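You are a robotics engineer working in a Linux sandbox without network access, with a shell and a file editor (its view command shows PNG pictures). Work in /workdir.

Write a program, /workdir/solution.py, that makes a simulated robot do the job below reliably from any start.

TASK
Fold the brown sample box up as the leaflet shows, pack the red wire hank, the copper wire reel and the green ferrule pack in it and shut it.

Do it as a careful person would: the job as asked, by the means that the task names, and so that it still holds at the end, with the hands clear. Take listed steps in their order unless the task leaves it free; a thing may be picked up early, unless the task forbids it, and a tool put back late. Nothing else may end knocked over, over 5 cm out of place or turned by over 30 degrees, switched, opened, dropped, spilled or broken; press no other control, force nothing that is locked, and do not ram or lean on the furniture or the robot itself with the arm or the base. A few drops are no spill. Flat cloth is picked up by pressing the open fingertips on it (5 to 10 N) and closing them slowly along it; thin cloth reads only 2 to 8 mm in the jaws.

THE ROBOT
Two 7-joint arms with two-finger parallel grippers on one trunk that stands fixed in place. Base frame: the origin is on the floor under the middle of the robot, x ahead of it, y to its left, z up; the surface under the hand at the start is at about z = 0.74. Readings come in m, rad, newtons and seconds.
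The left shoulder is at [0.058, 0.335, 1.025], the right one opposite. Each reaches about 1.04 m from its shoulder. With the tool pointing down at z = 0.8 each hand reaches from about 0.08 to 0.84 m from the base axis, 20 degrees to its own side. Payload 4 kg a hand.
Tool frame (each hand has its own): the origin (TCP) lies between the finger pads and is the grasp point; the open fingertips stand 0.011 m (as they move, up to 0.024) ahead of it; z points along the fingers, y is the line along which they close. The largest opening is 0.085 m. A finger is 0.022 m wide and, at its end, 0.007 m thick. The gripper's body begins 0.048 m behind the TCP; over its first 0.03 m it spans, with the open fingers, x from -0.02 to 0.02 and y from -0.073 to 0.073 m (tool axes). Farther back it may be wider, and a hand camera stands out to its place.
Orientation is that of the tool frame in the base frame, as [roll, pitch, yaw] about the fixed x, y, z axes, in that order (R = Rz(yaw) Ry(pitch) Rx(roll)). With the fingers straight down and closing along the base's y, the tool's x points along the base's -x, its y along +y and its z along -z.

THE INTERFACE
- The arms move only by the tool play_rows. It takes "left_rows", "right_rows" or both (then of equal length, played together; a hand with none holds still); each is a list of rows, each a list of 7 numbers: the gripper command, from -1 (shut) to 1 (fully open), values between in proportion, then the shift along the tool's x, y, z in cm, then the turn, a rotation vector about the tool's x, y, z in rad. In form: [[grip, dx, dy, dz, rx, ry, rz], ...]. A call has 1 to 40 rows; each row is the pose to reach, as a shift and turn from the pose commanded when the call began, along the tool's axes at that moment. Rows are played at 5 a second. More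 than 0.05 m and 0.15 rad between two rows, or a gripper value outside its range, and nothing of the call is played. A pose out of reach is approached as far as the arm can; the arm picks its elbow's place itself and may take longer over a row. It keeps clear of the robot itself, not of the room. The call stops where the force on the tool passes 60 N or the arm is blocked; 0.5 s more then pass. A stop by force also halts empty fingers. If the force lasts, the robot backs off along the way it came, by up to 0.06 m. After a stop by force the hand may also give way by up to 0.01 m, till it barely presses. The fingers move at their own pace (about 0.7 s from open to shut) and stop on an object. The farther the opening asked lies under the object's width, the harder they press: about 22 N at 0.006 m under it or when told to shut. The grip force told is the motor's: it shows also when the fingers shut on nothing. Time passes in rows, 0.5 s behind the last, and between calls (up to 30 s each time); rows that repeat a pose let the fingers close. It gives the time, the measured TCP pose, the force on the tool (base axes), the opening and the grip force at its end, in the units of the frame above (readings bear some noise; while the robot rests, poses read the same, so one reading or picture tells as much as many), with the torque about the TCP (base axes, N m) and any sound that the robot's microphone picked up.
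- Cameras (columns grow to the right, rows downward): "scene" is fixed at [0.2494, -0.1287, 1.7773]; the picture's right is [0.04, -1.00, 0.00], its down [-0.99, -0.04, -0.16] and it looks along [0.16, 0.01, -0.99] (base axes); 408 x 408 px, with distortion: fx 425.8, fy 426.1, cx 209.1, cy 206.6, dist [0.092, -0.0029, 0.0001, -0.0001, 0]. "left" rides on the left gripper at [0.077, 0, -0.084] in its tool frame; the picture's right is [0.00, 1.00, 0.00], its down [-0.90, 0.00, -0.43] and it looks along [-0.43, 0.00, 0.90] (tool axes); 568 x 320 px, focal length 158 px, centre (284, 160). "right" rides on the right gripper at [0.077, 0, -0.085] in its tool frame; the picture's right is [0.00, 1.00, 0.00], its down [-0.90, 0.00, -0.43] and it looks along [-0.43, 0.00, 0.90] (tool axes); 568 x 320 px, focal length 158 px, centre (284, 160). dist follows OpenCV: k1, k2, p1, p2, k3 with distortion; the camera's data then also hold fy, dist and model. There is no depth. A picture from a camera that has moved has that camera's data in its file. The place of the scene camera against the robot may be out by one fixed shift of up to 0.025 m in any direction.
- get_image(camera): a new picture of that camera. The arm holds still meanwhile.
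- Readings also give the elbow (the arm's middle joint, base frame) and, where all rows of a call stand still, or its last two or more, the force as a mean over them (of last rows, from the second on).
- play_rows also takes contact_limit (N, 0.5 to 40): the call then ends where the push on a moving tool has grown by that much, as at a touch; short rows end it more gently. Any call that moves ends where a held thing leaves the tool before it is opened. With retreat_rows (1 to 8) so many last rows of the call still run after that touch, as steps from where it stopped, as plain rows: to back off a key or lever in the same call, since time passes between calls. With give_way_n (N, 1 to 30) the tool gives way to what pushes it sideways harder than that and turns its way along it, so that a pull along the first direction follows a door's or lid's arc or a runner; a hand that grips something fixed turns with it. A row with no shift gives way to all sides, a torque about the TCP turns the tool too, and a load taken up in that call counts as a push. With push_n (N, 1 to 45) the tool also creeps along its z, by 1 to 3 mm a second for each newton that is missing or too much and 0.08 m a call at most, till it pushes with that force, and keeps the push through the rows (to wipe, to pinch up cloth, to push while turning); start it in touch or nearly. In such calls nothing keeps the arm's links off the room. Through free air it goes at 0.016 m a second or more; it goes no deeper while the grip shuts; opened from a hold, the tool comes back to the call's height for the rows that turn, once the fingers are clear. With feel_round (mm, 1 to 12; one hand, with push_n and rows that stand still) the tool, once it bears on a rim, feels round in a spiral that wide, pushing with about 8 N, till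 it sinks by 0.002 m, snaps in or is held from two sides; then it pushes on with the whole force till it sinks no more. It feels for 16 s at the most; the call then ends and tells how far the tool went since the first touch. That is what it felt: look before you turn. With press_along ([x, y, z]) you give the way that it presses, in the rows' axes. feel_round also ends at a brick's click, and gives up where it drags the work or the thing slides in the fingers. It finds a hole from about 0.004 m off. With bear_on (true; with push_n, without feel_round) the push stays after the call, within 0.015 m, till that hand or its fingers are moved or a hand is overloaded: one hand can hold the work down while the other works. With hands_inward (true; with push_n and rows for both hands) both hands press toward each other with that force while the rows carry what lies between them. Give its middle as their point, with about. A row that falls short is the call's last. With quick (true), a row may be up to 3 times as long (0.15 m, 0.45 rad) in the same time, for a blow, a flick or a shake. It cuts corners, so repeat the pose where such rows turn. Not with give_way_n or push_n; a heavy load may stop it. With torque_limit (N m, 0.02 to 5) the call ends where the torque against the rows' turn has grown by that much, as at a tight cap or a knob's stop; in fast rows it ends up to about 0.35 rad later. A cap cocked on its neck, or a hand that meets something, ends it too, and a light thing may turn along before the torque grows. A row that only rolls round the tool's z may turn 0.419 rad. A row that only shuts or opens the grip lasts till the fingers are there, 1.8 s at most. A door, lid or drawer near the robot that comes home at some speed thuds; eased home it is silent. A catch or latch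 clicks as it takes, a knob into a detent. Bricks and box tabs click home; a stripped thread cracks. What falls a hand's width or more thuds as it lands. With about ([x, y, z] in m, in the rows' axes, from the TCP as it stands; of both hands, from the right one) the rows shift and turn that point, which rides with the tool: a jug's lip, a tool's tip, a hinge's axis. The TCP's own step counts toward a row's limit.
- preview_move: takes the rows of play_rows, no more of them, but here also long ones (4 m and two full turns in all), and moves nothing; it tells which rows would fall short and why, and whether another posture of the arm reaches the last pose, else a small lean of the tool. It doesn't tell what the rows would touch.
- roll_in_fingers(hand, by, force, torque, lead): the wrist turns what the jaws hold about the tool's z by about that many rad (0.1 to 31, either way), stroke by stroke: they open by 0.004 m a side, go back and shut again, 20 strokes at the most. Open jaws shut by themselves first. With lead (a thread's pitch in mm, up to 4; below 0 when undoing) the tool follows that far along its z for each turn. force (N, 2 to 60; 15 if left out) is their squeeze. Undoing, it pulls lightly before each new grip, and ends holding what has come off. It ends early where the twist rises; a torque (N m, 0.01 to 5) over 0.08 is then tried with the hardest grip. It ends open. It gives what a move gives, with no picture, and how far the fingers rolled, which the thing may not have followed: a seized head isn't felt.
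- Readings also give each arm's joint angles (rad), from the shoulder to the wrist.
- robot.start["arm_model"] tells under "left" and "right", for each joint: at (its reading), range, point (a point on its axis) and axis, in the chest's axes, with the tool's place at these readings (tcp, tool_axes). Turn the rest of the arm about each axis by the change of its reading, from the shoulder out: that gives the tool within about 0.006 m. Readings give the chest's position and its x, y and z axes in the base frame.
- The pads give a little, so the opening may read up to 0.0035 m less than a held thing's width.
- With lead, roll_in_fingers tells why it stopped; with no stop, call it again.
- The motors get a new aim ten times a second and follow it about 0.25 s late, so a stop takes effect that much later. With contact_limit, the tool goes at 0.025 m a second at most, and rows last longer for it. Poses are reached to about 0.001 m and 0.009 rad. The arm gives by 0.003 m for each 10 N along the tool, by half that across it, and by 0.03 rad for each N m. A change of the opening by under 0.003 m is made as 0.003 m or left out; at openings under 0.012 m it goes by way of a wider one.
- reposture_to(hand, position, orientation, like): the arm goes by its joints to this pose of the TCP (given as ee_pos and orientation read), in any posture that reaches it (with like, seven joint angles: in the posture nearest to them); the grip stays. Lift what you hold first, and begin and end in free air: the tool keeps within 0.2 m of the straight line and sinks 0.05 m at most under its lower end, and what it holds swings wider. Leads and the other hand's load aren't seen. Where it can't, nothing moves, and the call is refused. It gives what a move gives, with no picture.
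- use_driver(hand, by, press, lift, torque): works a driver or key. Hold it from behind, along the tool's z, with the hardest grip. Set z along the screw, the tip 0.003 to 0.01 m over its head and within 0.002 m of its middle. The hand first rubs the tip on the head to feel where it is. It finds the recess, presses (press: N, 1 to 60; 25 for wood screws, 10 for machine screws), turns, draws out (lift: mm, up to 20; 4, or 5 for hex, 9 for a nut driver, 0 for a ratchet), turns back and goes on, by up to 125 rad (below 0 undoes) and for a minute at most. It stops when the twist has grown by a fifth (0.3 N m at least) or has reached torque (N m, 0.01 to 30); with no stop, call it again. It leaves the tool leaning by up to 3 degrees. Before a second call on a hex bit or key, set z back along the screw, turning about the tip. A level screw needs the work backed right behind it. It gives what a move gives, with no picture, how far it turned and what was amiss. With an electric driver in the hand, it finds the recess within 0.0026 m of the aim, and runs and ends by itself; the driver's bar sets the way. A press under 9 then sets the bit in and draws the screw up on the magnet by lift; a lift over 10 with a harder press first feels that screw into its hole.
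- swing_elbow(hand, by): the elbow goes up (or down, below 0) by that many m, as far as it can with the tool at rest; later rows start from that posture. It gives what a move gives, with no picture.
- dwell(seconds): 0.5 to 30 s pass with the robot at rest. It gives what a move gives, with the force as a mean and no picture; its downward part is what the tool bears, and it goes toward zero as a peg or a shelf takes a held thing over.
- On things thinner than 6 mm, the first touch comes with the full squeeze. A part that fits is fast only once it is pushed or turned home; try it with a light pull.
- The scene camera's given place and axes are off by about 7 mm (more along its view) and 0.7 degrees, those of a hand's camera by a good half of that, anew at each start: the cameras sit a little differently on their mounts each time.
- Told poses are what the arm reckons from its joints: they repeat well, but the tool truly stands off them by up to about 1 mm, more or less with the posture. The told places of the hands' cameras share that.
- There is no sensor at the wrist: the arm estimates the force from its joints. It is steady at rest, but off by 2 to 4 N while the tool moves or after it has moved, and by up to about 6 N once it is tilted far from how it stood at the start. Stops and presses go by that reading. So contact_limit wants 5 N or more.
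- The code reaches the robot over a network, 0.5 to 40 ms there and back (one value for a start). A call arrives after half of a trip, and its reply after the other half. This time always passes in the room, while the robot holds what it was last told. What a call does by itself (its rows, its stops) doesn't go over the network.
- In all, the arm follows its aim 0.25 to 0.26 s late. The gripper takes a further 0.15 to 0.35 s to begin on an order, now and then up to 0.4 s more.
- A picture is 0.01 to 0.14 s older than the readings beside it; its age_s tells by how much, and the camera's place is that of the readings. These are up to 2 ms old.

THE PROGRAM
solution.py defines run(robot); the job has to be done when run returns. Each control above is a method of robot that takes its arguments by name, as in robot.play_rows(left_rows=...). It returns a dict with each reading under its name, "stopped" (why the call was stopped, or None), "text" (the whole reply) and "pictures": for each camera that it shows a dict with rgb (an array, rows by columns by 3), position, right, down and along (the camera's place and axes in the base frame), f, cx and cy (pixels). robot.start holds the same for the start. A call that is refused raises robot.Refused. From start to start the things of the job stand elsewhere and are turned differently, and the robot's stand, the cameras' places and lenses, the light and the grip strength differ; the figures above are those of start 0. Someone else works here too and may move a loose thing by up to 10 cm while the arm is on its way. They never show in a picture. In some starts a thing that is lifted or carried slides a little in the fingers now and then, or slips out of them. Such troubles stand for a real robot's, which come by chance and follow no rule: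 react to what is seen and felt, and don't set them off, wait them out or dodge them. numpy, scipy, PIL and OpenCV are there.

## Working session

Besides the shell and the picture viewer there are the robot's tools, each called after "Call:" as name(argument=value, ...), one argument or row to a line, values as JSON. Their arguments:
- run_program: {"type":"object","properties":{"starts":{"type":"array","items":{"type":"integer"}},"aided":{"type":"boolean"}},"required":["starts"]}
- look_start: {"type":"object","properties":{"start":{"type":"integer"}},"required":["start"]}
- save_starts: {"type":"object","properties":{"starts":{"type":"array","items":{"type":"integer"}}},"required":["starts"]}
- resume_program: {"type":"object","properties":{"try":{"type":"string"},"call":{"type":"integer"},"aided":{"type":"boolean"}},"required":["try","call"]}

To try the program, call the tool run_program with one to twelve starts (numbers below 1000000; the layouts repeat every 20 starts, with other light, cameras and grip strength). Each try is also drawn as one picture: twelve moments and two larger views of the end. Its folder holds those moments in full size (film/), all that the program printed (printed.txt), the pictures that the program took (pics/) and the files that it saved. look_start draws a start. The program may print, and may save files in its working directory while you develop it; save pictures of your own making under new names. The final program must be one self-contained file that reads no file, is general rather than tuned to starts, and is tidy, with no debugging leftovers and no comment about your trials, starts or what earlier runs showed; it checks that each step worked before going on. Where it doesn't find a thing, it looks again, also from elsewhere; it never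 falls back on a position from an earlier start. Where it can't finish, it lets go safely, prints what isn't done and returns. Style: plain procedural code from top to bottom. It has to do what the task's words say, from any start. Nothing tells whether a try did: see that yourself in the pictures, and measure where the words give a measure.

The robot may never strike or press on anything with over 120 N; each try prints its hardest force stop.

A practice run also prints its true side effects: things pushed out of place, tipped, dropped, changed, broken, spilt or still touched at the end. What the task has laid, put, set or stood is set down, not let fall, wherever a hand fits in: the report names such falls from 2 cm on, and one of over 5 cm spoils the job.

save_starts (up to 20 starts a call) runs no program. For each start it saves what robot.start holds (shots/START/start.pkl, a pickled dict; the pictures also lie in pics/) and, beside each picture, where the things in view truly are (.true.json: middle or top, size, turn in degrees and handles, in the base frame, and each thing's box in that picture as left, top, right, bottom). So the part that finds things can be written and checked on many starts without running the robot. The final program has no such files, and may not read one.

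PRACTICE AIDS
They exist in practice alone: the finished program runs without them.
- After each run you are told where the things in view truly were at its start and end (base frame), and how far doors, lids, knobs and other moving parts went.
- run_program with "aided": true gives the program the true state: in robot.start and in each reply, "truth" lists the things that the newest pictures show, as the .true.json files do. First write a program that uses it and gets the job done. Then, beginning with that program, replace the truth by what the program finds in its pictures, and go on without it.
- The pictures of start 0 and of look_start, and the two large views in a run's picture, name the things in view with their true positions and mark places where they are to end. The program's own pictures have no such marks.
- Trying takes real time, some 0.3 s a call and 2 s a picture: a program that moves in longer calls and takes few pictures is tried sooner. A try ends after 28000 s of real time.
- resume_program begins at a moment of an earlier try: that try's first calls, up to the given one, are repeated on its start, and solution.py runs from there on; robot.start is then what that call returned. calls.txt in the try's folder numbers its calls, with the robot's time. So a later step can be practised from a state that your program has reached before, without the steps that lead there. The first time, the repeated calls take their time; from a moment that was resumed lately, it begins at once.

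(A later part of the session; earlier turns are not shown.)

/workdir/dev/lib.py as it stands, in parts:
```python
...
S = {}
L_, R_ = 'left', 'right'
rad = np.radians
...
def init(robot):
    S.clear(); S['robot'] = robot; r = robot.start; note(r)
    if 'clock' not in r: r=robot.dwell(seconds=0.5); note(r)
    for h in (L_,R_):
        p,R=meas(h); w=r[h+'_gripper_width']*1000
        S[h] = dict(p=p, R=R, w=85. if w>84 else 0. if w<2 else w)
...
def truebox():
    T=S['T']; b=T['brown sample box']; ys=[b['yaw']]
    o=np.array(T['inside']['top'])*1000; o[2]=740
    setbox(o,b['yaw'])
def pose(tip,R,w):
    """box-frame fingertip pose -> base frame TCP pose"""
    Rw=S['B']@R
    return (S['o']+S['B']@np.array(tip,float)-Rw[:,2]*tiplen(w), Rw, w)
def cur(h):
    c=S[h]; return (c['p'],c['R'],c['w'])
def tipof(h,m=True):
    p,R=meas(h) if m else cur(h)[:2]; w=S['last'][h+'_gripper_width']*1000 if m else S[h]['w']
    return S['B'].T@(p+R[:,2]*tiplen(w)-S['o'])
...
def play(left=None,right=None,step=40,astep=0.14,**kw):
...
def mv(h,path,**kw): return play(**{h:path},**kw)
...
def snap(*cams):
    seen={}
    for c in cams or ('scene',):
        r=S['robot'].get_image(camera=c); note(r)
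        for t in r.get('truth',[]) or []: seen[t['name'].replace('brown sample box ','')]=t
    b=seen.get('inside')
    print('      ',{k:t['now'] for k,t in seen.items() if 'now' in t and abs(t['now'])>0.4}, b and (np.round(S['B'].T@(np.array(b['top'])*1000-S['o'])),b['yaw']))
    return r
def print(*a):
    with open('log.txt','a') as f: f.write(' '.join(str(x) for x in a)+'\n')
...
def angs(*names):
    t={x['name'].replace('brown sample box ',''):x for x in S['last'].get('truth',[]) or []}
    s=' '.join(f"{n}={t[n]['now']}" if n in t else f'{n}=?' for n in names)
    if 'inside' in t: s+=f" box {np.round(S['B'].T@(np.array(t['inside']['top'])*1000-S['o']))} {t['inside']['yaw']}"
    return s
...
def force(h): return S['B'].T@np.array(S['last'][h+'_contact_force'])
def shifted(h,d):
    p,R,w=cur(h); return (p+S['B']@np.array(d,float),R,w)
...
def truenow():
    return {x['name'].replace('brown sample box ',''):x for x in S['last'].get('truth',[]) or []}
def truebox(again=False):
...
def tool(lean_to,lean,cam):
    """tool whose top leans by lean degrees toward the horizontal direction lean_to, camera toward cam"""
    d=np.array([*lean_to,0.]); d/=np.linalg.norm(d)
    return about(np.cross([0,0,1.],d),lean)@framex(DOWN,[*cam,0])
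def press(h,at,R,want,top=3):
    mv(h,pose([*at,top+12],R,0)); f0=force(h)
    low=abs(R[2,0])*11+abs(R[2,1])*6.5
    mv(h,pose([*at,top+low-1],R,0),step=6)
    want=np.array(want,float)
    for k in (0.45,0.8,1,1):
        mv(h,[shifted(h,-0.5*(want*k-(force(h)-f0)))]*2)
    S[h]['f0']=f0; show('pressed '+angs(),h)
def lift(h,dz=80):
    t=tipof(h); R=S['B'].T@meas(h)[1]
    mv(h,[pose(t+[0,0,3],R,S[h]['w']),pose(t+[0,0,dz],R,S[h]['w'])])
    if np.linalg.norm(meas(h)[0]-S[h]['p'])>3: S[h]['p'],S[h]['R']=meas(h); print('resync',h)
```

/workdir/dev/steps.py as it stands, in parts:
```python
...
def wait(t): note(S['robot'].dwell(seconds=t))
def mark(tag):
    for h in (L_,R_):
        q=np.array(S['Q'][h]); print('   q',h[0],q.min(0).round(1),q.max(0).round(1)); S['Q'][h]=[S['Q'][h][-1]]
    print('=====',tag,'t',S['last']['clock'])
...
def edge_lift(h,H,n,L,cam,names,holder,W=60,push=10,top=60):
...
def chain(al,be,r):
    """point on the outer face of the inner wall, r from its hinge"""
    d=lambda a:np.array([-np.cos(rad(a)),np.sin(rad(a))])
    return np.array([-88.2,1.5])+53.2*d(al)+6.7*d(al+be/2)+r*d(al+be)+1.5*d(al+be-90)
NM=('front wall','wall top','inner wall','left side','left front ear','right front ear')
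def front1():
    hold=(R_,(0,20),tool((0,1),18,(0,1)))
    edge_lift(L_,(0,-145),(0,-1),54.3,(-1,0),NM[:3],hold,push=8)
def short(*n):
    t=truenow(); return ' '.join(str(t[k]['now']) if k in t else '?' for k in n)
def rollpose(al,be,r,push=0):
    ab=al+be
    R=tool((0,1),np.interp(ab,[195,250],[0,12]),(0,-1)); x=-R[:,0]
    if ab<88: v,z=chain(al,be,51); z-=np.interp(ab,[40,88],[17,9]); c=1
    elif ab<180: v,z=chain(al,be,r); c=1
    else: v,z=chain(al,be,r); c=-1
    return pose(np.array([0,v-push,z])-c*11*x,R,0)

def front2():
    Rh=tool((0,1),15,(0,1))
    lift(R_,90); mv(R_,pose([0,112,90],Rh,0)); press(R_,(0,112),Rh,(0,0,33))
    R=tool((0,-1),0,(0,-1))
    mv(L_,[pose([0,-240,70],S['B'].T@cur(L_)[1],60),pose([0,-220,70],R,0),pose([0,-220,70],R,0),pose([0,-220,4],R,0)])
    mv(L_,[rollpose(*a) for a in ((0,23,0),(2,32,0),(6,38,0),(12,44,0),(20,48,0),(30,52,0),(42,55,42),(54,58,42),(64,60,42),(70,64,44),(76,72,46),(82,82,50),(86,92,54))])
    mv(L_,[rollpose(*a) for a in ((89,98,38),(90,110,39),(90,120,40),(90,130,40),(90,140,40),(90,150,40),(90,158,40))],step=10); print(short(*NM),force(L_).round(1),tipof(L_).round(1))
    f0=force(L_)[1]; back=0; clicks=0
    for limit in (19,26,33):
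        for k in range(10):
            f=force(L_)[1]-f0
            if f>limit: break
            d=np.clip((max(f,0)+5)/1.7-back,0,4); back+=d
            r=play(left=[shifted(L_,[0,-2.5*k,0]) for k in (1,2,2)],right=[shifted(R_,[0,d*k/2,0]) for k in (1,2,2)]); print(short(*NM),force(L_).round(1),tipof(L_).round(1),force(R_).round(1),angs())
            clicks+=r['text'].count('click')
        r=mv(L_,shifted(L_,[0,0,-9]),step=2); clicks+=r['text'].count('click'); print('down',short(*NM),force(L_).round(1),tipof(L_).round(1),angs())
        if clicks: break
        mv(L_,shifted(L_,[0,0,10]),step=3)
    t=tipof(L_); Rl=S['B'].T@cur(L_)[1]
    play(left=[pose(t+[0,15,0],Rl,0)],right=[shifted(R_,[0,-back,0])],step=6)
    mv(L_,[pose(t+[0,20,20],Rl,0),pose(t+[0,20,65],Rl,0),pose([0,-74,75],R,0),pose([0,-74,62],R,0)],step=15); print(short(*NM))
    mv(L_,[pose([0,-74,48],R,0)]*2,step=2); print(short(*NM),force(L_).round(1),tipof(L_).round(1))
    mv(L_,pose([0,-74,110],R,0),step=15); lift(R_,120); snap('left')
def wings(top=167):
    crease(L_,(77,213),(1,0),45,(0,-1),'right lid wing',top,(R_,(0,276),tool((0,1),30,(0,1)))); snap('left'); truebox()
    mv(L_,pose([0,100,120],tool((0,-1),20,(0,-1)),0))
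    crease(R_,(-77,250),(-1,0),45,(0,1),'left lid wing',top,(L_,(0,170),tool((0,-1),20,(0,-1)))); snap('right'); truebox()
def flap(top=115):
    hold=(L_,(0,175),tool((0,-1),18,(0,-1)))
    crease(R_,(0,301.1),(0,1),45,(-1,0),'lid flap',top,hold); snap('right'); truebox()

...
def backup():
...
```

```bash
cd /workdir; ./lg
```

```text
/workdir/runs/032_start2
box [424.6 -61.1] 177.62 6
90.6 57.2 122.1 90.6 90.0 90.0 [-4.1 24. -5.6] [ -0.1 -69.3 18.5]
down 90.6 57.6 121.8 90.6 90.0 90.0 [-2.5 23. -5. ] [ -0.3 -69.9 16.3] box [-0. -0. 5.] 178.0
down 90.6 57.8 121.6 90.6 90.0 90.0 [-2.7 22.7 -4.5] [ -0.2 -69.8 14. ] box [-0. -0. 4.] 178.0
down 90.6 58.0 121.4 90.7 90.0 90.0 [-1.5 22. -2.5] [ -0.2 -70.1 12.4] box [-0. -0. 3.] 178.0
down 90.6 58.4 121.0 90.7 90.0 90.0 [-0.5 19.7 2.7] [ -0.2 -70.1 12.4] box [-0. -0. 3.] 178.0
down 90.5 58.9 120.5 90.7 90.0 90.0 [ 0.4 18.7 7.5] [ -0.3 -70. 11.6] box [-0. -0. 3.] 178.0
down 90.5 59.3 120.1 90.7 90.0 90.0 [-0.3 17.6 7.3] [ -0.7 -70.1 8.8] box [-0. -0. 3.] 178.0
down 90.5 59.6 119.9 90.7 90.0 90.0 [-0.1 17.7 7.1] [ -1. -70.1 6.8] box [-0. -0. 3.] 178.0
down 90.5 59.7 119.7 90.7 90.0 90.0 [-0.1 16. 8.5] [ -1.4 -69.8 4.1] box [-0. -0. 3.] 178.0
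down 90.5 59.7 119.7 90.7 90.0 90.0 [ 1.1 15.2 13.2] [ -1.5 -69.9 3.9] box [-0. -0. 3.] 178.0
down 90.5 59.7 119.7 90.7 90.0 90.0 [ 2.8 12.4 17.8] [ -1.4 -69.8 3.8] box [-0. -0. 3.] 178.0
down 90.5 59.7 119.7 90.7 90.0 90.0 [ 4. 11. 24.1] [ -1.4 -69.8 3.7] box [-0. -0. 3.] 178.0
down 90.5 59.7 119.7 90.7 90.0 90.0 [ 5. 10.2 28. ] [ -1.4 -69.9 3.6] box [-0. -0. 3.] 178.0
85.5 40.9 99.9 90.6 89.4 89.5 [-1.9 1.1 -2.1] [ -1.4 -41.2 10.7]
```

```bash
cd /workdir; python3 - <<'EOF'
s=open('dev/steps.py').read()
old=s[s.index("def front2():"):s.index("def wings(")]
new='''def front2(again=False):
    def E(v,z,lean=0):
        R=tool((0,-1),lean,(0,-1)); return pose(np.array([0,v,z])+11*R[:,0],R,0)
    R=tool((0,-1),0,(0,-1))
    mv(L_,[pose([0,-240,70],S['B'].T@cur(L_)[1],S[L_]['w']),E(-210,70,20),E(-210,70,20),E(-210,10,20)])
    if again: path=[E(-165,25,10),E(-130,38),E(-90,45),E(-89,62)]
    else: path=[E(*chain(a,26,r),l) for a,r,l in ((0,52,20),(4,44,20),(14,38,20),(30,30,15),(50,22,8),(70,17,3),(88,14,0))]
    for p in path: mv(L_,p,step=12); print(short(*NM),force(L_).round(1))
    for t in (25,45,65,80):
        mv(L_,E(-88.2+20*np.sin(rad(t)),56.2+20*np.cos(rad(t))),step=5); print('arc',short(*NM),force(L_).round(1),tipof(L_).round(1),angs())
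    mv(L_,[E(-68,54)]*2,step=3); print('top',short(*NM),force(L_).round(1),tipof(L_).round(1))
    for k in range(5):
        f=force(L_)[2]
        if f>35: break
        mv(L_,[shifted(L_,[0,0,-0.35*(40-f)])]*2,step=3); print('top',short(*NM),force(L_).round(1),tipof(L_).round(1))
    Rh=tool((0,1),15,(0,1))
    lift(R_,90); mv(R_,pose([0,112,90],Rh,0)); press(R_,(0,112),Rh,(0,0,33)); print('held',short(*NM))
    mv(L_,[E(-68,57),E(-55,57),E(-35,55),rollpose(90,115,41)],step=6); print('slid',short(*NM),force(L_).round(1))
    mv(L_,[rollpose(90,b,41) for b in (120,130,140,150,158)],step=10); print(short(*NM),force(L_).round(1),tipof(L_).round(1))
    f0=force(L_)[1]; back=0
    for k in range(10):
        f=force(L_)[1]-f0
        if f>23: break
        d=np.clip((max(f,0)+5)/1.7-back,0,4); back+=d
        r=play(left=[shifted(L_,[0,-2.5*k,0]) for k in (1,2,2)],right=[shifted(R_,[0,d*k/2,0]) for k in (1,2,2)]); print(short(*NM),force(L_).round(1),tipof(L_).round(1),force(R_).round(1),angs())
    t=tipof(L_); Rl=S['B'].T@cur(L_)[1]
    play(left=[pose(t+[0,2,-3],Rl,0)],right=[shifted(R_,[0,-back,0])],step=2); print('eased',short(*NM),force(L_).round(1),angs())
    mv(L_,[pose(t+[0,15,0],Rl,0),pose(t+[0,20,20],Rl,0),pose(t+[0,20,65],Rl,0),pose([0,-76,75],R,0),pose([0,-76,62],R,0)],step=15); print(short(*NM))
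    mv(L_,[pose([0,-76,46],R,0)]*2,step=2); print(short(*NM),force(L_).round(1),tipof(L_).round(1))
    mv(L_,pose([0,-76,110],R,0),step=15); lift(R_,120); snap('left')
'''
s=s.replace(old,new)
open('dev/steps.py','w').write(s)
EOF
cat > dev/e11.py <<'EOF'
def run(robot):
    init(robot); truebox()
    front1(); front2(); truebox(); mark('front')
    wings(); mark('wings')
    flap(130); mark('flap')
    backup(); mark('back')
EOF
cat dev/lib.py dev/steps.py dev/e11.py > solution.py
```

```text
(no output)
```

Call:
resume_program(
  try="runs/023_start2",
  call=82,
  aided=true,
)

```text
start 2: the program ran to its end; ended at 430 s after 140 calls; force stops 0; side effects: none; picture: runs/033_start2/film.png
truly, at the start (base frame, m): brown sample box middle [0.397, -0.123, 0.741], turned 167.0 degrees; red wire hank middle [0.341, 0.248, 0.749], turned -125.0 degrees; brown sample box inside top [0.396, -0.125, 0.743], turned 167.0 degrees; copper wire reel middle [0.562, 0.245, 0.75], turned -82.0 degrees; green ferrule pack middle [0.432, 0.335, 0.75], turned 104.0 degrees; brown sample box left side middle [0.502, -0.147, 0.741], turned to -0.0 degrees (shut 90.0, open 0.0); brown sample box front wall middle [0.422, -0.013, 0.741], turned to -0.0 degrees (shut 90.0, open 0.0); brown sample box left front ear middle [0.527, -0.038, 0.741], turned to -0.0 degrees (shut 90.0, open 0.0); brown sample box wall top middle [0.428, 0.016, 0.741], turned to -0.0 degrees (shut 90.0, open 0.0); brown sample box inner wall middle [0.435, 0.045, 0.741], turned to -0.0 degrees (shut 90.0, open 0.0); brown sample box right side middle [0.291, -0.099, 0.741], turned to -0.0 degrees (shut 90.0, open 0.0); brown sample box back wall middle [0.371, -0.234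, 0.741], turned to -0.0 degrees (shut 90.0, open 0.0); brown sample box right front ear middle [0.316, 0.011, 0.741], turned to -0.0 degrees (shut 90.0, open 0.0); brown sample box left back ear middle [0.477, -0.257, 0.741], turned to 0.0 degrees (shut 90.0, open 0.0); brown sample box right back ear middle [0.266, -0.209, 0.741], turned to 0.0 degrees (shut 90.0, open 0.0); leaflet middle [0.767, -0.045, 0.873], turned -90.0 degrees
truly, at the end (base frame, m): brown sample box middle [0.431, -0.064, 0.741], turned 175.0 degrees; brown sample box inside top [0.431, -0.066, 0.743], turned 175.0 degrees; copper wire reel middle [0.562, 0.245, 0.75], turned -82.0 degrees; green ferrule pack middle [0.432, 0.335, 0.75], turned 104.0 degrees; brown sample box lid flap middle [0.411, -0.321, 0.89], turned to 62.8 degrees (shut 90.0, open 0.0); brown sample box right side middle [0.35, -0.058, 0.768], turned to 90.7 degrees (shut 90.0, open 0.0); brown sample box left side middle [0.513, -0.07, 0.768], turned to 89.0 degrees (shut 90.0, open 0.0); brown sample box right front ear middle [0.386, 0.022, 0.768], turned to 92.6 degrees (shut 90.0, open 0.0); brown sample box left front ear middle [0.49, 0.013, 0.769], turned to 92.8 degrees (shut 90.0, open 0.0); brown sample box right back ear middle [0.373, -0.141, 0.768], turned to 94.4 degrees (shut 90.0, open 0.0); brown sample box left back ear middle [0.477, -0.151, 0.769], turned to 90.5 degrees (shut 90.0, open 0.0); brown sample box back wall middle [0.423, -0.172, 0.757], turned to 36.2 degrees (shut 90.0, open 0.0); brown sample box front wall middle [0.44, 0.049, 0.742], turned to 0.1 degrees (shut 90.0, open 0.0); brown sample box left lid wing middle [0.492, -0.255, 0.839], turned to 94.1 degrees (shut 90.0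, open 0.0); brown sample box right lid wing middle [0.341, -0.244, 0.839], turned to 92.7 degrees (shut 90.0, open 0.0); brown sample box lid middle [0.416, -0.259, 0.821], turned to -0.3 degrees (shut 90.0, open 0.0)
truly, parts that move: brown sample box left side turns from 90 (shut) to 0 (open) degrees: -0 at the start, -0 to 89.1 on the way, 89 at the end; brown sample box front wall turns from 90 (shut) to 0 (open) degrees: -0 at the start, -0.2 to 0.9 on the way, 0.1 at the end; brown sample box left front ear turns from 90 (shut) to 0 (open) degrees: -0 at the start, -0 to 93 on the way, 92.8 at the end; brown sample box wall top turns from 90 (shut) to 0 (open) degrees: -0 at the start, -0.5 to 6.8 on the way, -0.4 at the end; brown sample box inner wall turns from 90 (shut) to 0 (open) degrees: -0 at the start, -0 to 53.2 on the way, 22.7 at the end; brown sample box right side turns from 90 (shut) to 0 (open) degrees: -0 at the start, -0 to 90.8 on the way, 90.7 at the end; brown sample box back wall turns from 90 (shut) to 0 (open) degrees: -0 at the start, -0.2 to 84.5 on the way, 36.2 at the end; brown sample box right front ear turns from 90 (shut) to 0 (open) degrees: -0 at the start, -0 to 92.8 on the way, 92.6 at the end
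```

```bash
cd /workdir; ./lg | grep -v '^pressed\|^push\|^ q\|^ {'
```

```text
/workdir/runs/033_start2
box [425.6 -62.2] 177.62 6
top fw=-0.2 wt=6.3 iw=53.2 box [-0. -0. 3.] 178.0 t=210.8 | l tip [ 0.2 -142.8 44.3] cmd [ -0. -134.2 37.3] F [ 2.3 -12.2 12.6] w 62.8
out fw=0.9 wt=1.3 iw=23.9 box [-0. -0. 3.] 178.0
0.9 1.3 23.9 89.1 93.0 92.8 [ 2.1 -0.7 -0.5]
-0.1 1.8 30.8 89.1 93.0 92.8 [ 2.6 -7.6 2. ]
-0.1 6.8 45.3 89.1 93.0 92.8 [ 3.3 -7.1 2.3]
0.0 -0.5 22.8 89.1 93.0 92.8 [ 0.3 -0.4 -1.5]
0.0 -0.5 22.8 89.1 93.0 92.8 [ 0.1 -1.3 -1.8]
0.0 -0.5 22.8 89.1 93.0 92.8 [-0.1 -1.4 -2. ]
0.0 -0.5 22.8 89.1 93.0 92.8 [-0.4 0.2 -2. ]
arc 0.0 -0.5 22.8 89.1 93.0 92.8 [-0.4 0.3 -2. ] [ -0.1 -92. 74. ] box [-0. -1. 3.] 178.0
arc 0.0 -0.5 22.8 89.1 93.0 92.8 [-1.8 -0.6 -1.4] [ 0.1 -86.2 70.3] box [-0. -1. 3.] 178.0
arc 0.0 -0.5 22.8 89.1 93.0 92.8 [-0.7 -1.2 -0.2] [ 0.1 -82.1 64.9] box [-0. -1. 3.] 178.0
arc 0.0 -0.5 22.8 89.1 93.0 92.8 [-0.7 -0.4 -1. ] [ 0.3 -81.1 59.5] box [-0. -1. 3.] 178.0
top 0.0 -0.5 22.8 89.1 93.0 92.8 [-0.8 -0.7 -0.9] [ 0.7 -80.2 54.1]
top 0.0 -0.5 22.8 89.1 93.0 92.8 [-0.1 -0.3 -1.6] [ 0.1 -80.8 39.7]
top 0.0 -0.5 22.8 89.1 93.0 92.8 [-0.7 -0.5 -1.6] [ 0.2 -80.8 24.9]
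top 0.0 -0.5 22.8 89.1 93.0 92.8 [ 0. -0.4 -0.8] [ 0.3 -80.2 10.5]
top 0.0 -0.5 22.8 89.1 93.0 92.8 [ 3.1 -4.1 11.8] [ 0.3 -80.3 2.5]
top 0.1 -0.5 22.8 89.1 93.0 92.8 [ 7.7 -7.7 31.8] [ 0.3 -80.3 2.4]
held 0.1 -0.5 22.8 89.1 93.0 92.8
slid 0.1 -0.5 ? 89.1 93.0 92.8 [-2. -0.8 -1.7]
0.1 -0.5 22.8 89.1 93.0 92.8 [-1.7 -0.9 -1.6] [ -0.1 -55.2 15.9]
0.1 -0.5 22.8 89.1 93.0 92.8 [-1.6 0.4 -2.3] [ -0.3 -60.7 16.3] [ 1.2 -6.3 33.6] box [-0. -1. 3.] 178.0
0.1 -0.5 22.8 89.1 93.0 92.8 [-1.6 0.7 -1.9] [ 0.4 -65.3 16.1] [ 1.9 -7.1 33.7] box [-0. -1. 3.] 178.0
0.1 -0.5 22.8 89.1 93.0 92.8 [-1.7 1.1 -1.8] [ 0.4 -70.2 16.5] [ 1.2 -8.7 33.3] box [-0. -1. 3.] 178.0
0.1 -0.5 22.8 89.1 93.0 92.8 [-1.3 1.2 -1.4] [ 0.1 -75.6 16. ] [ 1.1 -8.7 33.3] box [-0. -1. 3.] 178.0
0.1 -0.5 22.8 89.1 93.0 92.7 [-1.9 0.8 -1.4] [ 0.2 -80.3 16.3] [ 1.1 -8.7 33.2] box [-0. -1. 3.] 178.0
0.1 -0.5 22.8 89.1 93.0 92.7 [-1.7 0.9 -0.9] [ 0.1 -85.4 16.1] [ 1.1 -8.6 33.4] box [-0. -1. 3.] 178.0
0.1 -0.5 22.8 89.1 93.0 92.7 [-0.7 1.2 -1.5] [ 0.1 -90.1 16.3] [ 1.2 -8.5 33.3] box [-0. -1. 3.] 178.0
0.1 -0.5 22.8 89.1 93.0 92.7 [-1.3 1.1 -1.3] [ 0.2 -95.8 15.9] [ 1.1 -8.5 33.3] box [-0. -1. 3.] 178.0
0.1 -0.5 22.8 89.1 93.0 92.7 [-0.9 1.6 -2.1] [ 0.3 -100.4 16.1] [ 1.1 -8.5 33.3] box [-0. -1. 3.] 178.0
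0.1 -0.5 22.8 89.1 93.0 92.7 [-0.7 0.8 -2.4] [ -0. -105.5 16.4] [ 1.1 -8.4 33.3] box [-0. -1. 3.] 178.0
eased 0.1 -0.5 22.8 89.1 92.9 92.7 [-0.7 0.1 -1.6] box [-0. -1. 3.] 178.0
0.1 -0.5 22.8 89.1 92.9 92.7
0.1 -0.5 22.8 89.1 92.9 92.7 [-0.1 -0.7 -0.2] [ 0.6 -77.7 46.1]
box [425.9 -61.2] 177.43 6
===== front t 275.2
top Rwing=47.9 box [-4. 1. 3.] 177.0 t=295.4 | l tip [ 73.6 212.9 34.3] cmd [ 61.6 213. 29.2] F [14.2 -6.9 7.6] w 62.8
out Rwing=20.9 box [-4. 1. 3.] 177.0
held Rwing=156.3 box [-4. 2. 3.] 177.0 t=312.4 | l tip [ 18. 214. 16.] cmd [ 18.2 213. 11.8] F [-0. 0.7 2.4] w 60.8
end Rwing=92.7 box [-3. 2. 3.] 177.0
box [428.9 -63.3] 176.77 5
top Lwing=53.5 box [-2. 2. 3.] 176.0 t=337.2 | r tip [-70.2 252.1 37.2] cmd [-63.3 250. 32.1] F [-8.9 2.1 5.4] w 61.6
out Lwing=24.0 box [-2. 2. 3.] 176.0
held Lwing=158.7 box [-2. 2. 3.] 176.0 t=353.9 | r tip [-17.4 249.6 14.5] cmd [-18.2 250. 11.8] F [ 2.1 -1.3 3.3] w 60.0
end Lwing=94.2 box [-2. 1. 3.] 176.0
box [431.2 -64.5] 175.8 5
===== wings t 358.7
top flap=56.8 box [0. 1. 3.] 176.0 t=378.1 | r tip [ -0.4 294.2 38.7] cmd [ 0. 287.8 32.8] F [ 2.9 12.1 11.6] w 62.4
out flap=25.7 box [0. 1. 3.] 176.0
held flap=127.4 box [-1. 0. 3.] 176.0 t=394.9 | r tip [ 0.2 252.9 28. ] cmd [ 0. 253. 27.5] F [-0.6 1.5 0.1] w 60.0
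end flap=74.7 box [0. 1. 3.] 176.0
box [431.4 -65.1] 175.52 5
===== flap t 398.9
pinched flap=72.1 box [-1. -0. 3.] 176.0 t=410.9 | r tip [ -0.5 306.3 16.9] cmd [ 0. 306. 16.7] F [ 1.3 -0.7 -0.7] w 2.8
bw=21.3 lid=11.3 flap=55.8 box [0. 1. 3.] 175.0 t=413.0 | r tip [ 0.4 272.5 124.6] cmd [ 0. 272.6 125.6] F [ 2.8 -1.6 -2.2] w 3.2 | l tip [-0.1 -0.3 7.3] cmd [ 1.3 -1.4 -1.6] F [ 3.5 -3.6 14.4] w 0.0
bw=53.0 lid=9.4 flap=42.7 box [0. 1. 3.] 175.0 t=415.2 | r tip [ 0.7 189.1 203.8] cmd [ 0. 188.9 204.2] F [ 1.7 -0.3 -0.9] w 2.8 | l tip [-0.1 -0. 7.2] cmd [ 1.3 -1.4 -1.6] F [ 3.8 -3.3 13.9] w 0.0
bw=84.5 lid=7.6 flap=29.7 box [0. 1. 3.] 175.0 t=417.3 | r tip [ 1. 76.2 230.9] cmd [ -0. 76.5 231.3] F [-0.2 -0.7 -1.6] w 3.2 | l tip [0. 0.1 7.2] cmd [ 1.3 -1.4 -1.6] F [ 4. -3.1 14.3] w 0.0
bw=46.1 lid=2.4 flap=62.6 box [0. 1. 3.] 175.0 t=427.2 | r tip [ 0.7 224.3 177. ] cmd [ 0. 223.8 177.1] F [ 1.1 -0.3 0.6] w 2.8
===== back t 430.3
141 275.2 s get_image
181 358.7 s play_rows
202 398.9 s get_image
221 430.3 s get_image
```

```bash
cd /workdir; python3 - <<'EOF'
s=open('dev/steps.py').read()
old=s[s.index("    else: path=[E(*chain(a,26,r),l)"):s.index("    for p in path: mv(L_,p,step=12)")]
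new='''    else: path=[E(-88.2-r*np.cos(rad(a)),1.5+r*np.sin(rad(a)),l) for r,a,l in ((102,4.5,20),(98,11,24),(94,20,28),(88,34,28),(85,50,20),(82,70,8),(77,88,0),(74,96,0))]
'''
s=s.replace(old,new).replace("for t in (25,45,65,80):","for t in (40,60,80):")
s=s.replace("        if f>35: break\n","        if f>35 or tipof(L_)[2]<50: break\n")
open('dev/steps.py','w').write(s)
EOF
cat > dev/e11.py <<'EOF'
def run(robot):
    init(robot); truebox()
    front1(); front2(); truebox(); mark('front')
    if truenow()['front wall']['now']<85: return
    wings(); mark('wings')
    flap(130); mark('flap')
    backup(); mark('back')
EOF
cat dev/lib.py dev/steps.py dev/e11.py > solution.py
```

```text
(no output)
```

Call:
resume_program(
  try="runs/023_start2",
  call=82,
  aided=true,
)

```text
start 2: the program ran to its end; ended at 270 s after 57 calls; force stops 0; side effects: none; picture: runs/034_start2/film.png
truly, at the start (base frame, m): brown sample box middle [0.397, -0.123, 0.741], turned 167.0 degrees; red wire hank middle [0.341, 0.248, 0.749], turned -125.0 degrees; brown sample box inside top [0.396, -0.125, 0.743], turned 167.0 degrees; copper wire reel middle [0.562, 0.245, 0.75], turned -82.0 degrees; green ferrule pack middle [0.432, 0.335, 0.75], turned 104.0 degrees; brown sample box left side middle [0.502, -0.147, 0.741], turned to -0.0 degrees (shut 90.0, open 0.0); brown sample box front wall middle [0.422, -0.013, 0.741], turned to -0.0 degrees (shut 90.0, open 0.0); brown sample box left front ear middle [0.527, -0.038, 0.741], turned to -0.0 degrees (shut 90.0, open 0.0); brown sample box wall top middle [0.428, 0.016, 0.741], turned to -0.0 degrees (shut 90.0, open 0.0); brown sample box inner wall middle [0.435, 0.045, 0.741],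 turned to -0.0 degrees (shut 90.0, open 0.0); brown sample box right side middle [0.291, -0.099, 0.741], turned to -0.0 degrees (shut 90.0, open 0.0); brown sample box back wall middle [0.371, -0.234, 0.741], turned to -0.0 degrees (shut 90.0, open 0.0); brown sample box right front ear middle [0.316, 0.011, 0.741], turned to -0.0 degrees (shut 90.0, open 0.0); brown sample box left back ear middle [0.477, -0.257, 0.741], turned to 0.0 degrees (shut 90.0, open 0.0); brown sample box right back ear middle [0.266, -0.209, 0.741], turned to 0.0 degrees (shut 90.0, open 0.0); leaflet middle [0.767, -0.045, 0.873], turned -90.0 degrees
truly, at the end (base frame, m): brown sample box middle [0.426, -0.06, 0.742], turned 177.0 degrees; red wire hank middle [0.341, 0.248, 0.749], turned -125.0 degrees; brown sample box inside top [0.426, -0.061, 0.743], turned 177.0 degrees; copper wire reel middle [0.562, 0.245, 0.75], turned -82.0 degrees; green ferrule pack middle [0.432, 0.335, 0.75], turned 104.0 degrees; brown sample box inner wall middle [0.432, 0.073, 0.801], turned to 64.6 degrees (shut 90.0, open 0.0); brown sample box right front ear middle [0.378, 0.026, 0.767], turned to 89.3 degrees (shut 90.0, open 0.0); brown sample box left front ear middle [0.482, 0.021, 0.768], turned to 89.2 degrees (shut 90.0, open 0.0); brown sample box front wall middle [0.431, 0.049, 0.756], turned to 33.8 degrees (shut 90.0, open 0.0); brown sample box left back ear middle [0.474, -0.145, 0.768], turned to 90.6 degrees (shut 90.0, open 0.0); brown sample box right back ear middle [0.371, -0.138, 0.767], turned to 94.5 degrees (shut 90.0, open 0.0); brown sample box back wall middle [0.421, -0.173, 0.741], turned to -0.0 degrees (shut 90.0, open 0.0); brown sample box right side middle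 [0.345, -0.056, 0.768], turned to 91.1 degrees (shut 90.0, open 0.0); brown sample box left side middle [0.507, -0.063, 0.768], turned to 90.7 degrees (shut 90.0, open 0.0); brown sample box lid middle [0.416, -0.281, 0.741], turned to 0.0 degrees (shut 90.0, open 0.0); brown sample box right lid wing middle [0.318, -0.28, 0.742], turned to 0.1 degrees (shut 90.0, open 0.0)
truly, parts that move: brown sample box left side turns from 90 (shut) to 0 (open) degrees: -0 at the start, -0 to 90.8 on the way, 90.7 at the end; brown sample box front wall turns from 90 (shut) to 0 (open) degrees: -0 at the start, -0.2 to 77 on the way, 33.8 at the end; brown sample box left front ear turns from 90 (shut) to 0 (open) degrees: -0 at the start, -0 to 93 on the way, 89.2 at the end; brown sample box wall top turns from 90 (shut) to 0 (open) degrees: -0 at the start, -0 to 13.3 on the way, 0.2 at the end; brown sample box inner wall turns from 90 (shut) to 0 (open) degrees: -0 at the start, -0 to 110.2 on the way, 64.6 at the end; brown sample box right side turns from 90 (shut) to 0 (open) degrees: -0 at the start, -0 to 91.2 on the way, 91.1 at the end; brown sample box back wall turns from 90 (shut) to 0 (open) degrees: -0 at the start, -0.1 to 0.2 on the way, -0 at the end; brown sample box right front ear turns from 90 (shut) to 0 (open) degrees: -0 at the start, -0 to 92.8 on the way, 89.3 at the end
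```

```bash
cd /workdir; ./lg | grep -v '^pressed\|^push\|^ q\|^ {\|wing\|flap=' 
```

```text
/workdir/runs/034_start2
box [425.6 -62.2] 177.62 6
top fw=-0.2 wt=6.2 iw=52.6 box [-0. -0. 3.] 178.0 t=210.8 | l tip [ -0.4 -142.1 44.3] cmd [ -0. -134.2 37.3] F [ 2. -12.4 11.8] w 62.8
out fw=0.9 wt=1.3 iw=23.9 box [-0. -0. 3.] 178.0
0.9 1.4 23.9 89.1 93.0 92.8 [ 1.9 -1.3 -1. ]
3.5 3.0 28.7 89.1 93.0 92.8 [ 2.5 -1.9 -1.8]
8.5 5.0 33.2 89.1 93.0 92.8 [ 1. -2.7 -1.5]
15.7 8.8 41.7 89.1 93.0 92.8 [ 2.4 -3.3 -1.2]
27.7 11.4 48.3 89.1 93.0 92.8 [ 0.6 -4.4 -1. ]
46.1 12.5 52.4 89.1 93.0 92.8 [ 0.3 -3.6 1. ]
61.3 13.3 60.5 89.1 93.0 92.8 [-0.6 -2. 1.2]
66.8 13.2 67.9 89.1 93.0 92.8 [ 0.1 -1.3 2. ]
arc 70.0 13.1 73.1 89.1 93.0 92.8 [-0.2 -1.3 1.9] [ 0.7 -86.7 73.3] box [-0. -1. 3.] 178.0
arc 71.9 13.1 82.2 89.1 93.0 92.8 [ 0.1 -1.1 1.8] [ 0.7 -82.3 67.3] box [-0. -1. 3.] 178.0
arc 73.6 13.1 91.2 89.1 93.0 92.8 [ 1. -1.6 2. ] [ 0.5 -79.6 61.1] box [-0. -1. 3.] 178.0
top 73.6 13.0 101.5 89.1 93.0 92.8 [ 1.6 -1.9 6.2] [ 0.7 -79.5 57.8]
top 73.8 12.8 107.9 90.4 91.6 92.8 [ 5.5 -4.6 23. ] [ 0.1 -78.7 55.7]
top 74.0 12.8 108.1 90.5 91.6 92.8 [ 8.4 -6.1 34.7] [ -0. -78.6 55.5]
top 74.3 12.8 108.2 90.5 91.6 92.8 [ 9.3 -6.6 38.6] [ -0.1 -78.4 55.4]
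held 77.0 12.3 110.2 90.8 91.6 92.8
slid 43.6 0.3 64.9 90.7 89.2 89.3 [-0.4 -0.3 -1.5]
43.6 0.3 64.8 90.7 89.2 89.3 [-0.9 0.5 -1. ] [ 0.1 -54.5 16.9]
43.6 0.3 64.8 90.7 89.2 89.3 [-0.9 1.1 -1.9] [ -0.2 -59.6 16.6] [ 1.7 -6.6 30.7] box [-0. -1. 3.] 177.0
43.6 0.3 64.8 90.7 89.2 89.3 [-1.1 0.8 -2. ] [ 0.1 -64.4 16.6] [ 1.7 -6.6 30.6] box [-0. -1. 3.] 177.0
43.6 0.3 64.8 90.7 89.2 89.3 [-1. 1.2 -1.3] [ 0.1 -69.9 16.8] [ 1.7 -6.5 30.6] box [-0. -1. 3.] 177.0
43.6 0.3 64.8 90.7 89.2 89.3 [-2. 0.3 -2. ] [ -0.3 -74.4 16.2] [ 1.7 -6.6 30.6] box [-0. -1. 3.] 177.0
43.6 0.3 64.8 90.7 89.2 89.3 [-2.4 1. -1.3] [ 0.3 -79.6 16.7] [ 1.7 -6.5 30.6] box [-0. -1. 3.] 177.0
43.6 0.3 64.8 90.7 89.2 89.3 [-2.8 0.5 -1.9] [ -0.1 -84.7 17.1] [ 1.7 -6.5 30.6] box [-0. -1. 3.] 177.0
43.6 0.3 64.8 90.7 89.2 89.3 [-1.9 1.2 -2.7] [ 0.5 -90.1 16.8] [ 1.7 -6.4 30.6] box [-0. -1. 3.] 177.0
43.6 0.3 64.8 90.7 89.2 89.3 [-2.1 0.6 -2.2] [ 0.2 -94.6 16.7] [ 1.7 -6.4 30.6] box [-0. -1. 3.] 177.0
37.6 0.3 64.8 90.7 89.2 89.3 [-1.8 0.3 -2.4] [ -0. -99.4 16.9] [ 1.7 -6.4 30.6] box [-0. -1. 3.] 177.0
31.2 0.2 64.7 90.7 89.2 89.3 [-1.4 1.7 -1.3] [ 0.3 -105. 16.8] [ 1.6 -6.4 30.5] box [-0. -1. 3.] 177.0
eased 28.2 0.2 64.7 90.7 89.2 89.3 [-1.7 0.2 0.2] box [-0. -1. 3.] 177.0
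33.7 0.2 64.6 90.7 89.2 89.3
33.7 0.2 64.6 90.7 89.2 89.3 [-1. -0. -0.3] [ 0.5 -76.8 45.5]
box [425.9 -61.2] 177.43 6
===== front t 269.8
139 269.8 s get_image
```

```bash
cd /workdir; python3 - <<'EOF'
s=open('dev/steps.py').read()
old=s[s.index("def front2(again"):s.index("    mv(L_,[E(-68,57),E(-55,57)")]
new='''def E(v,z,lean=0):
    R=tool((0,-1),lean,(0,-1)); return pose(np.array([0,v,z])+11*R[:,0],R,0)
def EP(r,a,l): return E(-88.2-r*np.cos(rad(a)),1.5+r*np.sin(rad(a)),l)
def front2():
    mv(L_,[pose([0,-240,70],S['B'].T@cur(L_)[1],S[L_]['w']),E(-210,70,20),E(-210,70,20),E(-210,10,20)])
    mv(L_,[EP(*p) for p in ((102,4.5,20),(98,11,24),(94,20,28),(88,34,28),(88,50,20),(88,70,8),(89,90,0),(90,104,0))],step=12); print(short(*NM),force(L_).round(1))
    wait(5); mv(L_,[EP(92,80,5),EP(100,50,20),E(-195,40,25),E(-185,14,25)]); print(short(*NM))
def front3():
    R=tool((0,-1),0,(0,-1))
    mv(L_,[EP(*p) for p in ((60,15,25),(44,30,25),(42,55,20),(42,75,12),(42,88,6))],step=12); print('upright',short(*NM),force(L_).round(1))
    mv(L_,[E(-89.7,60,2),E(-89,70)],step=8); print('risen',short(*NM),force(L_).round(1))
    for t in (20,40,60,80):
        mv(L_,E(-88.2+17*np.sin(rad(t)),55+17*np.cos(rad(t))),step=3); print('arc',short(*NM),force(L_).round(1),tipof(L_).round(1),angs())
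    mv(L_,[E(-70,53)]*2,step=3); print('top',short(*NM),force(L_).round(1),tipof(L_).round(1))
    for k in range(5):
        f=force(L_)[2]
        if f>33 or tipof(L_)[2]<50: break
        mv(L_,[shifted(L_,[0,0,-0.35*(38-f)])]*2,step=3); print('top',short(*NM),force(L_).round(1),tipof(L_).round(1))
    wait(5); print('held',short(*NM))
'''
s=s.replace(old,new).replace("hold=(R_,(0,20),tool((0,1),18,(0,1)))\n    edge_lift(L_,(0,-145)","hold=(R_,(0,42),tool((0,1),20,(0,1)))\n    edge_lift(L_,(0,-145)").replace("np.interp(ab,[195,250],[0,12])","np.interp(ab,[195,250],[0,6])").replace("E(-68,57),E(-55,57)","E(-70,57),E(-55,57)")
open('dev/steps.py','w').write(s)
EOF
sed -i 's/front1(); front2();/front1(); front2(); front3();/' dev/e11.py
cat dev/lib.py dev/steps.py dev/e11.py > solution.py
```

```text
(no output)
```

Call:
resume_program(
  try="runs/023_start2",
  call=82,
  aided=true,
)

```text
start 2: the program ran to its end; ended at 271 s after 46 calls; force stops 0; side effects: none; picture: runs/035_start2/film.png
truly, at the start (base frame, m): brown sample box middle [0.397, -0.123, 0.741], turned 167.0 degrees; red wire hank middle [0.341, 0.248, 0.749], turned -125.0 degrees; brown sample box inside top [0.396, -0.125, 0.743], turned 167.0 degrees; copper wire reel middle [0.562, 0.245, 0.75], turned -82.0 degrees; green ferrule pack middle [0.432, 0.335, 0.75], turned 104.0 degrees; brown sample box left side middle [0.502, -0.147, 0.741], turned to -0.0 degrees (shut 90.0, open 0.0); brown sample box front wall middle [0.422, -0.013, 0.741], turned to -0.0 degrees (shut 90.0, open 0.0); brown sample box left front ear middle [0.527, -0.038, 0.741], turned to -0.0 degrees (shut 90.0, open 0.0); brown sample box wall top middle [0.428, 0.016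, 0.741], turned to -0.0 degrees (shut 90.0, open 0.0); brown sample box inner wall middle [0.435, 0.045, 0.741], turned to -0.0 degrees (shut 90.0, open 0.0); brown sample box right side middle [0.291, -0.099, 0.741], turned to -0.0 degrees (shut 90.0, open 0.0); brown sample box back wall middle [0.371, -0.234, 0.741], turned to -0.0 degrees (shut 90.0, open 0.0); brown sample box right front ear middle [0.316, 0.011, 0.741], turned to -0.0 degrees (shut 90.0, open 0.0); brown sample box left back ear middle [0.477, -0.257, 0.741], turned to 0.0 degrees (shut 90.0, open 0.0); brown sample box right back ear middle [0.266, -0.209, 0.741], turned to 0.0 degrees (shut 90.0, open 0.0); leaflet middle [0.767, -0.045, 0.873], turned -90.0 degrees
truly, at the end (base frame, m): brown sample box middle [0.426, -0.064, 0.741], turned 178.0 degrees; red wire hank middle [0.341, 0.248, 0.749], turned -125.0 degrees; brown sample box inside top [0.426, -0.065, 0.743], turned 178.0 degrees; copper wire reel middle [0.562, 0.245, 0.75], turned -82.0 degrees; green ferrule pack middle [0.432, 0.335, 0.75], turned 104.0 degrees; brown sample box left front ear middle [0.482, 0.016, 0.768], turned to 92.9 degrees (shut 90.0, open 0.0); brown sample box right front ear middle [0.378, 0.02, 0.768], turned to 92.7 degrees (shut 90.0, open 0.0); brown sample box front wall middle [0.431, 0.049, 0.742], turned to 0.3 degrees (shut 90.0, open 0.0); brown sample box wall top middle [0.432, 0.079, 0.742], turned to 0.8 degrees (shut 90.0, open 0.0); brown sample box left back ear middle [0.475, -0.149, 0.768], turned to 90.6 degrees (shut 90.0, open 0.0); brown sample box right back ear middle [0.371, -0.142, 0.768], turned to 94.5 degrees (shut 90.0, open 0.0); brown sample box right side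 middle [0.345, -0.06, 0.768], turned to 90.7 degrees (shut 90.0, open 0.0); brown sample box left side middle [0.508, -0.067, 0.768], turned to 89.1 degrees (shut 90.0, open 0.0); brown sample box inner wall middle [0.434, 0.109, 0.743], turned to 0.9 degrees (shut 90.0, open 0.0); brown sample box back wall middle [0.421, -0.177, 0.742], turned to 0.0 degrees (shut 90.0, open 0.0); brown sample box lid middle [0.416, -0.285, 0.742], turned to -0.0 degrees (shut 90.0, open 0.0)
truly, parts that move: brown sample box left side turns from 90 (shut) to 0 (open) degrees: -0 at the start, -0 to 89.1 on the way, 89.1 at the end; brown sample box front wall turns from 90 (shut) to 0 (open) degrees: -0 at the start, -0 to 0.4 on the way, 0.3 at the end; brown sample box left front ear turns from 90 (shut) to 0 (open) degrees: -0 at the start, -0 to 93 on the way, 92.9 at the end; brown sample box wall top turns from 90 (shut) to 0 (open) degrees: -0 at the start, -0 to 0.9 on the way, 0.8 at the end; brown sample box inner wall turns from 90 (shut) to 0 (open) degrees: -0 at the start, -0 to 1 on the way, 0.9 at the end; brown sample box right side turns from 90 (shut) to 0 (open) degrees: -0 at the start, -0 to 90.8 on the way, 90.7 at the end; brown sample box back wall turns from 90 (shut) to 0 (open) degrees: -0 at the start, -0.1 to 0.2 on the way, 0 at the end; brown sample box right front ear turns from 90 (shut) to 0 (open) degrees: -0 at the start, -0 to 92.8 on the way, 92.7 at the end
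```

```bash
cd /workdir; ./lg | grep -v '^pressed\|^push\|^ q\|^ {\|wing\|flap=' 
```

```text
/workdir/runs/035_start2
box [425.6 -62.2] 177.62 6
 TEXT ['stopped in row 3 (Lhand): the held thing Lthe tool; the commanded pose is now the measured one']
top fw=0.4 wt=0.9 iw=1.0 box [0. 3. 3.] 178.0 t=208.9 | l tip [ 0.2 -166.1 7.3] cmd [ 0.2 -166.1 7.2] F [-0. 0.3 -2.1] w 60.4
out fw=0.4 wt=0.9 iw=1.0 box [0. 3. 3.] 178.0
0.4 0.9 1.0 89.1 92.9 92.7 [-1.1 0.5 -1.5]
0.4 0.9 0.9 89.1 92.9 92.7
upR0.4 0.9 0.9 89.1 92.9 92.7 [-0.2 -1.5 -2.2]
risen 0.4 0.9 0.9 89.1 92.9 92.7 [-0.6 -0.7 -0.9]
arc 0.4 0.9 0.9 89.1 92.9 92.7 [-0.4 -1.2 -1.7] [ -0.1 -93.5 70.8] box [-1. 3. 3.] 178.0
arc 0.4 0.9 0.9 89.1 92.9 92.7 [-1.4 -0.6 -0.9] [ -0.4 -88.8 68.4] box [-1. 3. 3.] 178.0
arc 0.4 0.9 0.9 89.1 92.9 92.7 [-1.8 -0.5 -1.4] [ 0.1 -84.4 64.2] box [-1. 3. 3.] 178.0
arc 0.4 0.9 0.9 89.1 92.9 92.7 [-1.3 -0.7 -0.7] [ 0.3 -82.9 58.2] box [-1. 3. 3.] 178.0
top 0.4 0.9 0.9 89.1 92.9 92.7 [-0.7 -1.3 -1.2] [ -0.2 -80.8 53. ]
top 0.4 0.9 0.9 89.1 92.9 92.7 [ 0.1 -0.3 -2. ] [ -0.2 -81.1 39.2]
held 0.4 0.9 0.9 89.1 92.9 92.7
slid 0.3 0.9 0.9 89.1 92.9 92.7 [-0.9 -0.1 -0.8]
0.3 0.9 0.9 89.1 92.9 92.7 [-0. 0.1 -1.3] [ -0.3 -53.6 17.3]
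0.3 0.9 0.9 89.1 92.9 92.7 [ 0.3 0.8 -1.2] [ -0.7 -58.9 17.4] [ 2.3 -3.1 3.2] box [-1. 4. 3.] 177.0
0.3 0.9 0.9 89.1 92.9 92.7 [-1.7 1. -1.2] [ -0.8 -63.9 18. ] [ 2.3 -2.9 3.5] box [-1. 5. 3.] 177.0
0.3 0.9 0.9 89.1 92.9 92.7 [-1.4 0.7 -1.6] [ -0.1 -68.6 17.9] [ 2.4 -2.9 3.5] box [-1. 5. 3.] 177.0
0.3 0.9 0.9 89.1 92.9 92.7 [-1.2 -0.2 -1.4] [ -0.5 -74. 17.7] [ 2.4 -2.7 3.6] box [-1. 5. 3.] 177.0
0.3 0.9 0.9 89.1 92.9 92.7 [-1.1 1. -2.8] [ -0.1 -78.7 17.7] [ 2.4 -2.7 3.5] box [-1. 5. 3.] 177.0
0.3 0.9 0.9 89.1 92.9 92.7 [-1.7 0.2 -1.5] [ -0.1 -83.7 17.7] [ 2.3 -2.7 3.5] box [-1. 5. 3.] 177.0
0.3 0.9 0.9 89.1 92.9 92.7 [-1. -0. -2.] [ -0.6 -89.1 17.3] [ 2.4 -2.6 3.5] box [-1. 5. 3.] 177.0
0.3 0.9 0.9 89.1 92.9 92.7 [-0.3 -0. -1.5] [ -0.2 -94.4 17.6] [ 2.4 -2.6 3.6] box [-1. 5. 3.] 177.0
0.3 0.9 0.9 89.1 92.9 92.7 [-0.7 0.2 -1. ] [ -0.2 -99.4 17.6] [ 2.4 -2.6 3.6] box [-1. 5. 3.] 177.0
0.3 0.9 0.9 89.1 92.9 92.7 [-1.7 0.2 -1.4] [ -0.1 -103.4 17.5] [ 2.4 -2.6 3.6] box [-1. 5. 3.] 177.0
eased 0.3 0.8 0.9 89.1 92.9 92.7 [-1.7 -0.7 -1.5] box [-1. 4. 3.] 177.0
0.3 0.8 0.9 89.1 92.9 92.7
0.3 0.8 0.9 89.1 92.9 92.7 [ 1.1 -0.6 -1.5] [ -0.2 -76.7 46.5]
resync right
box [425.9 -65.2] 177.43 6
===== front t 270.6
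127 270.6 s play_rows
```

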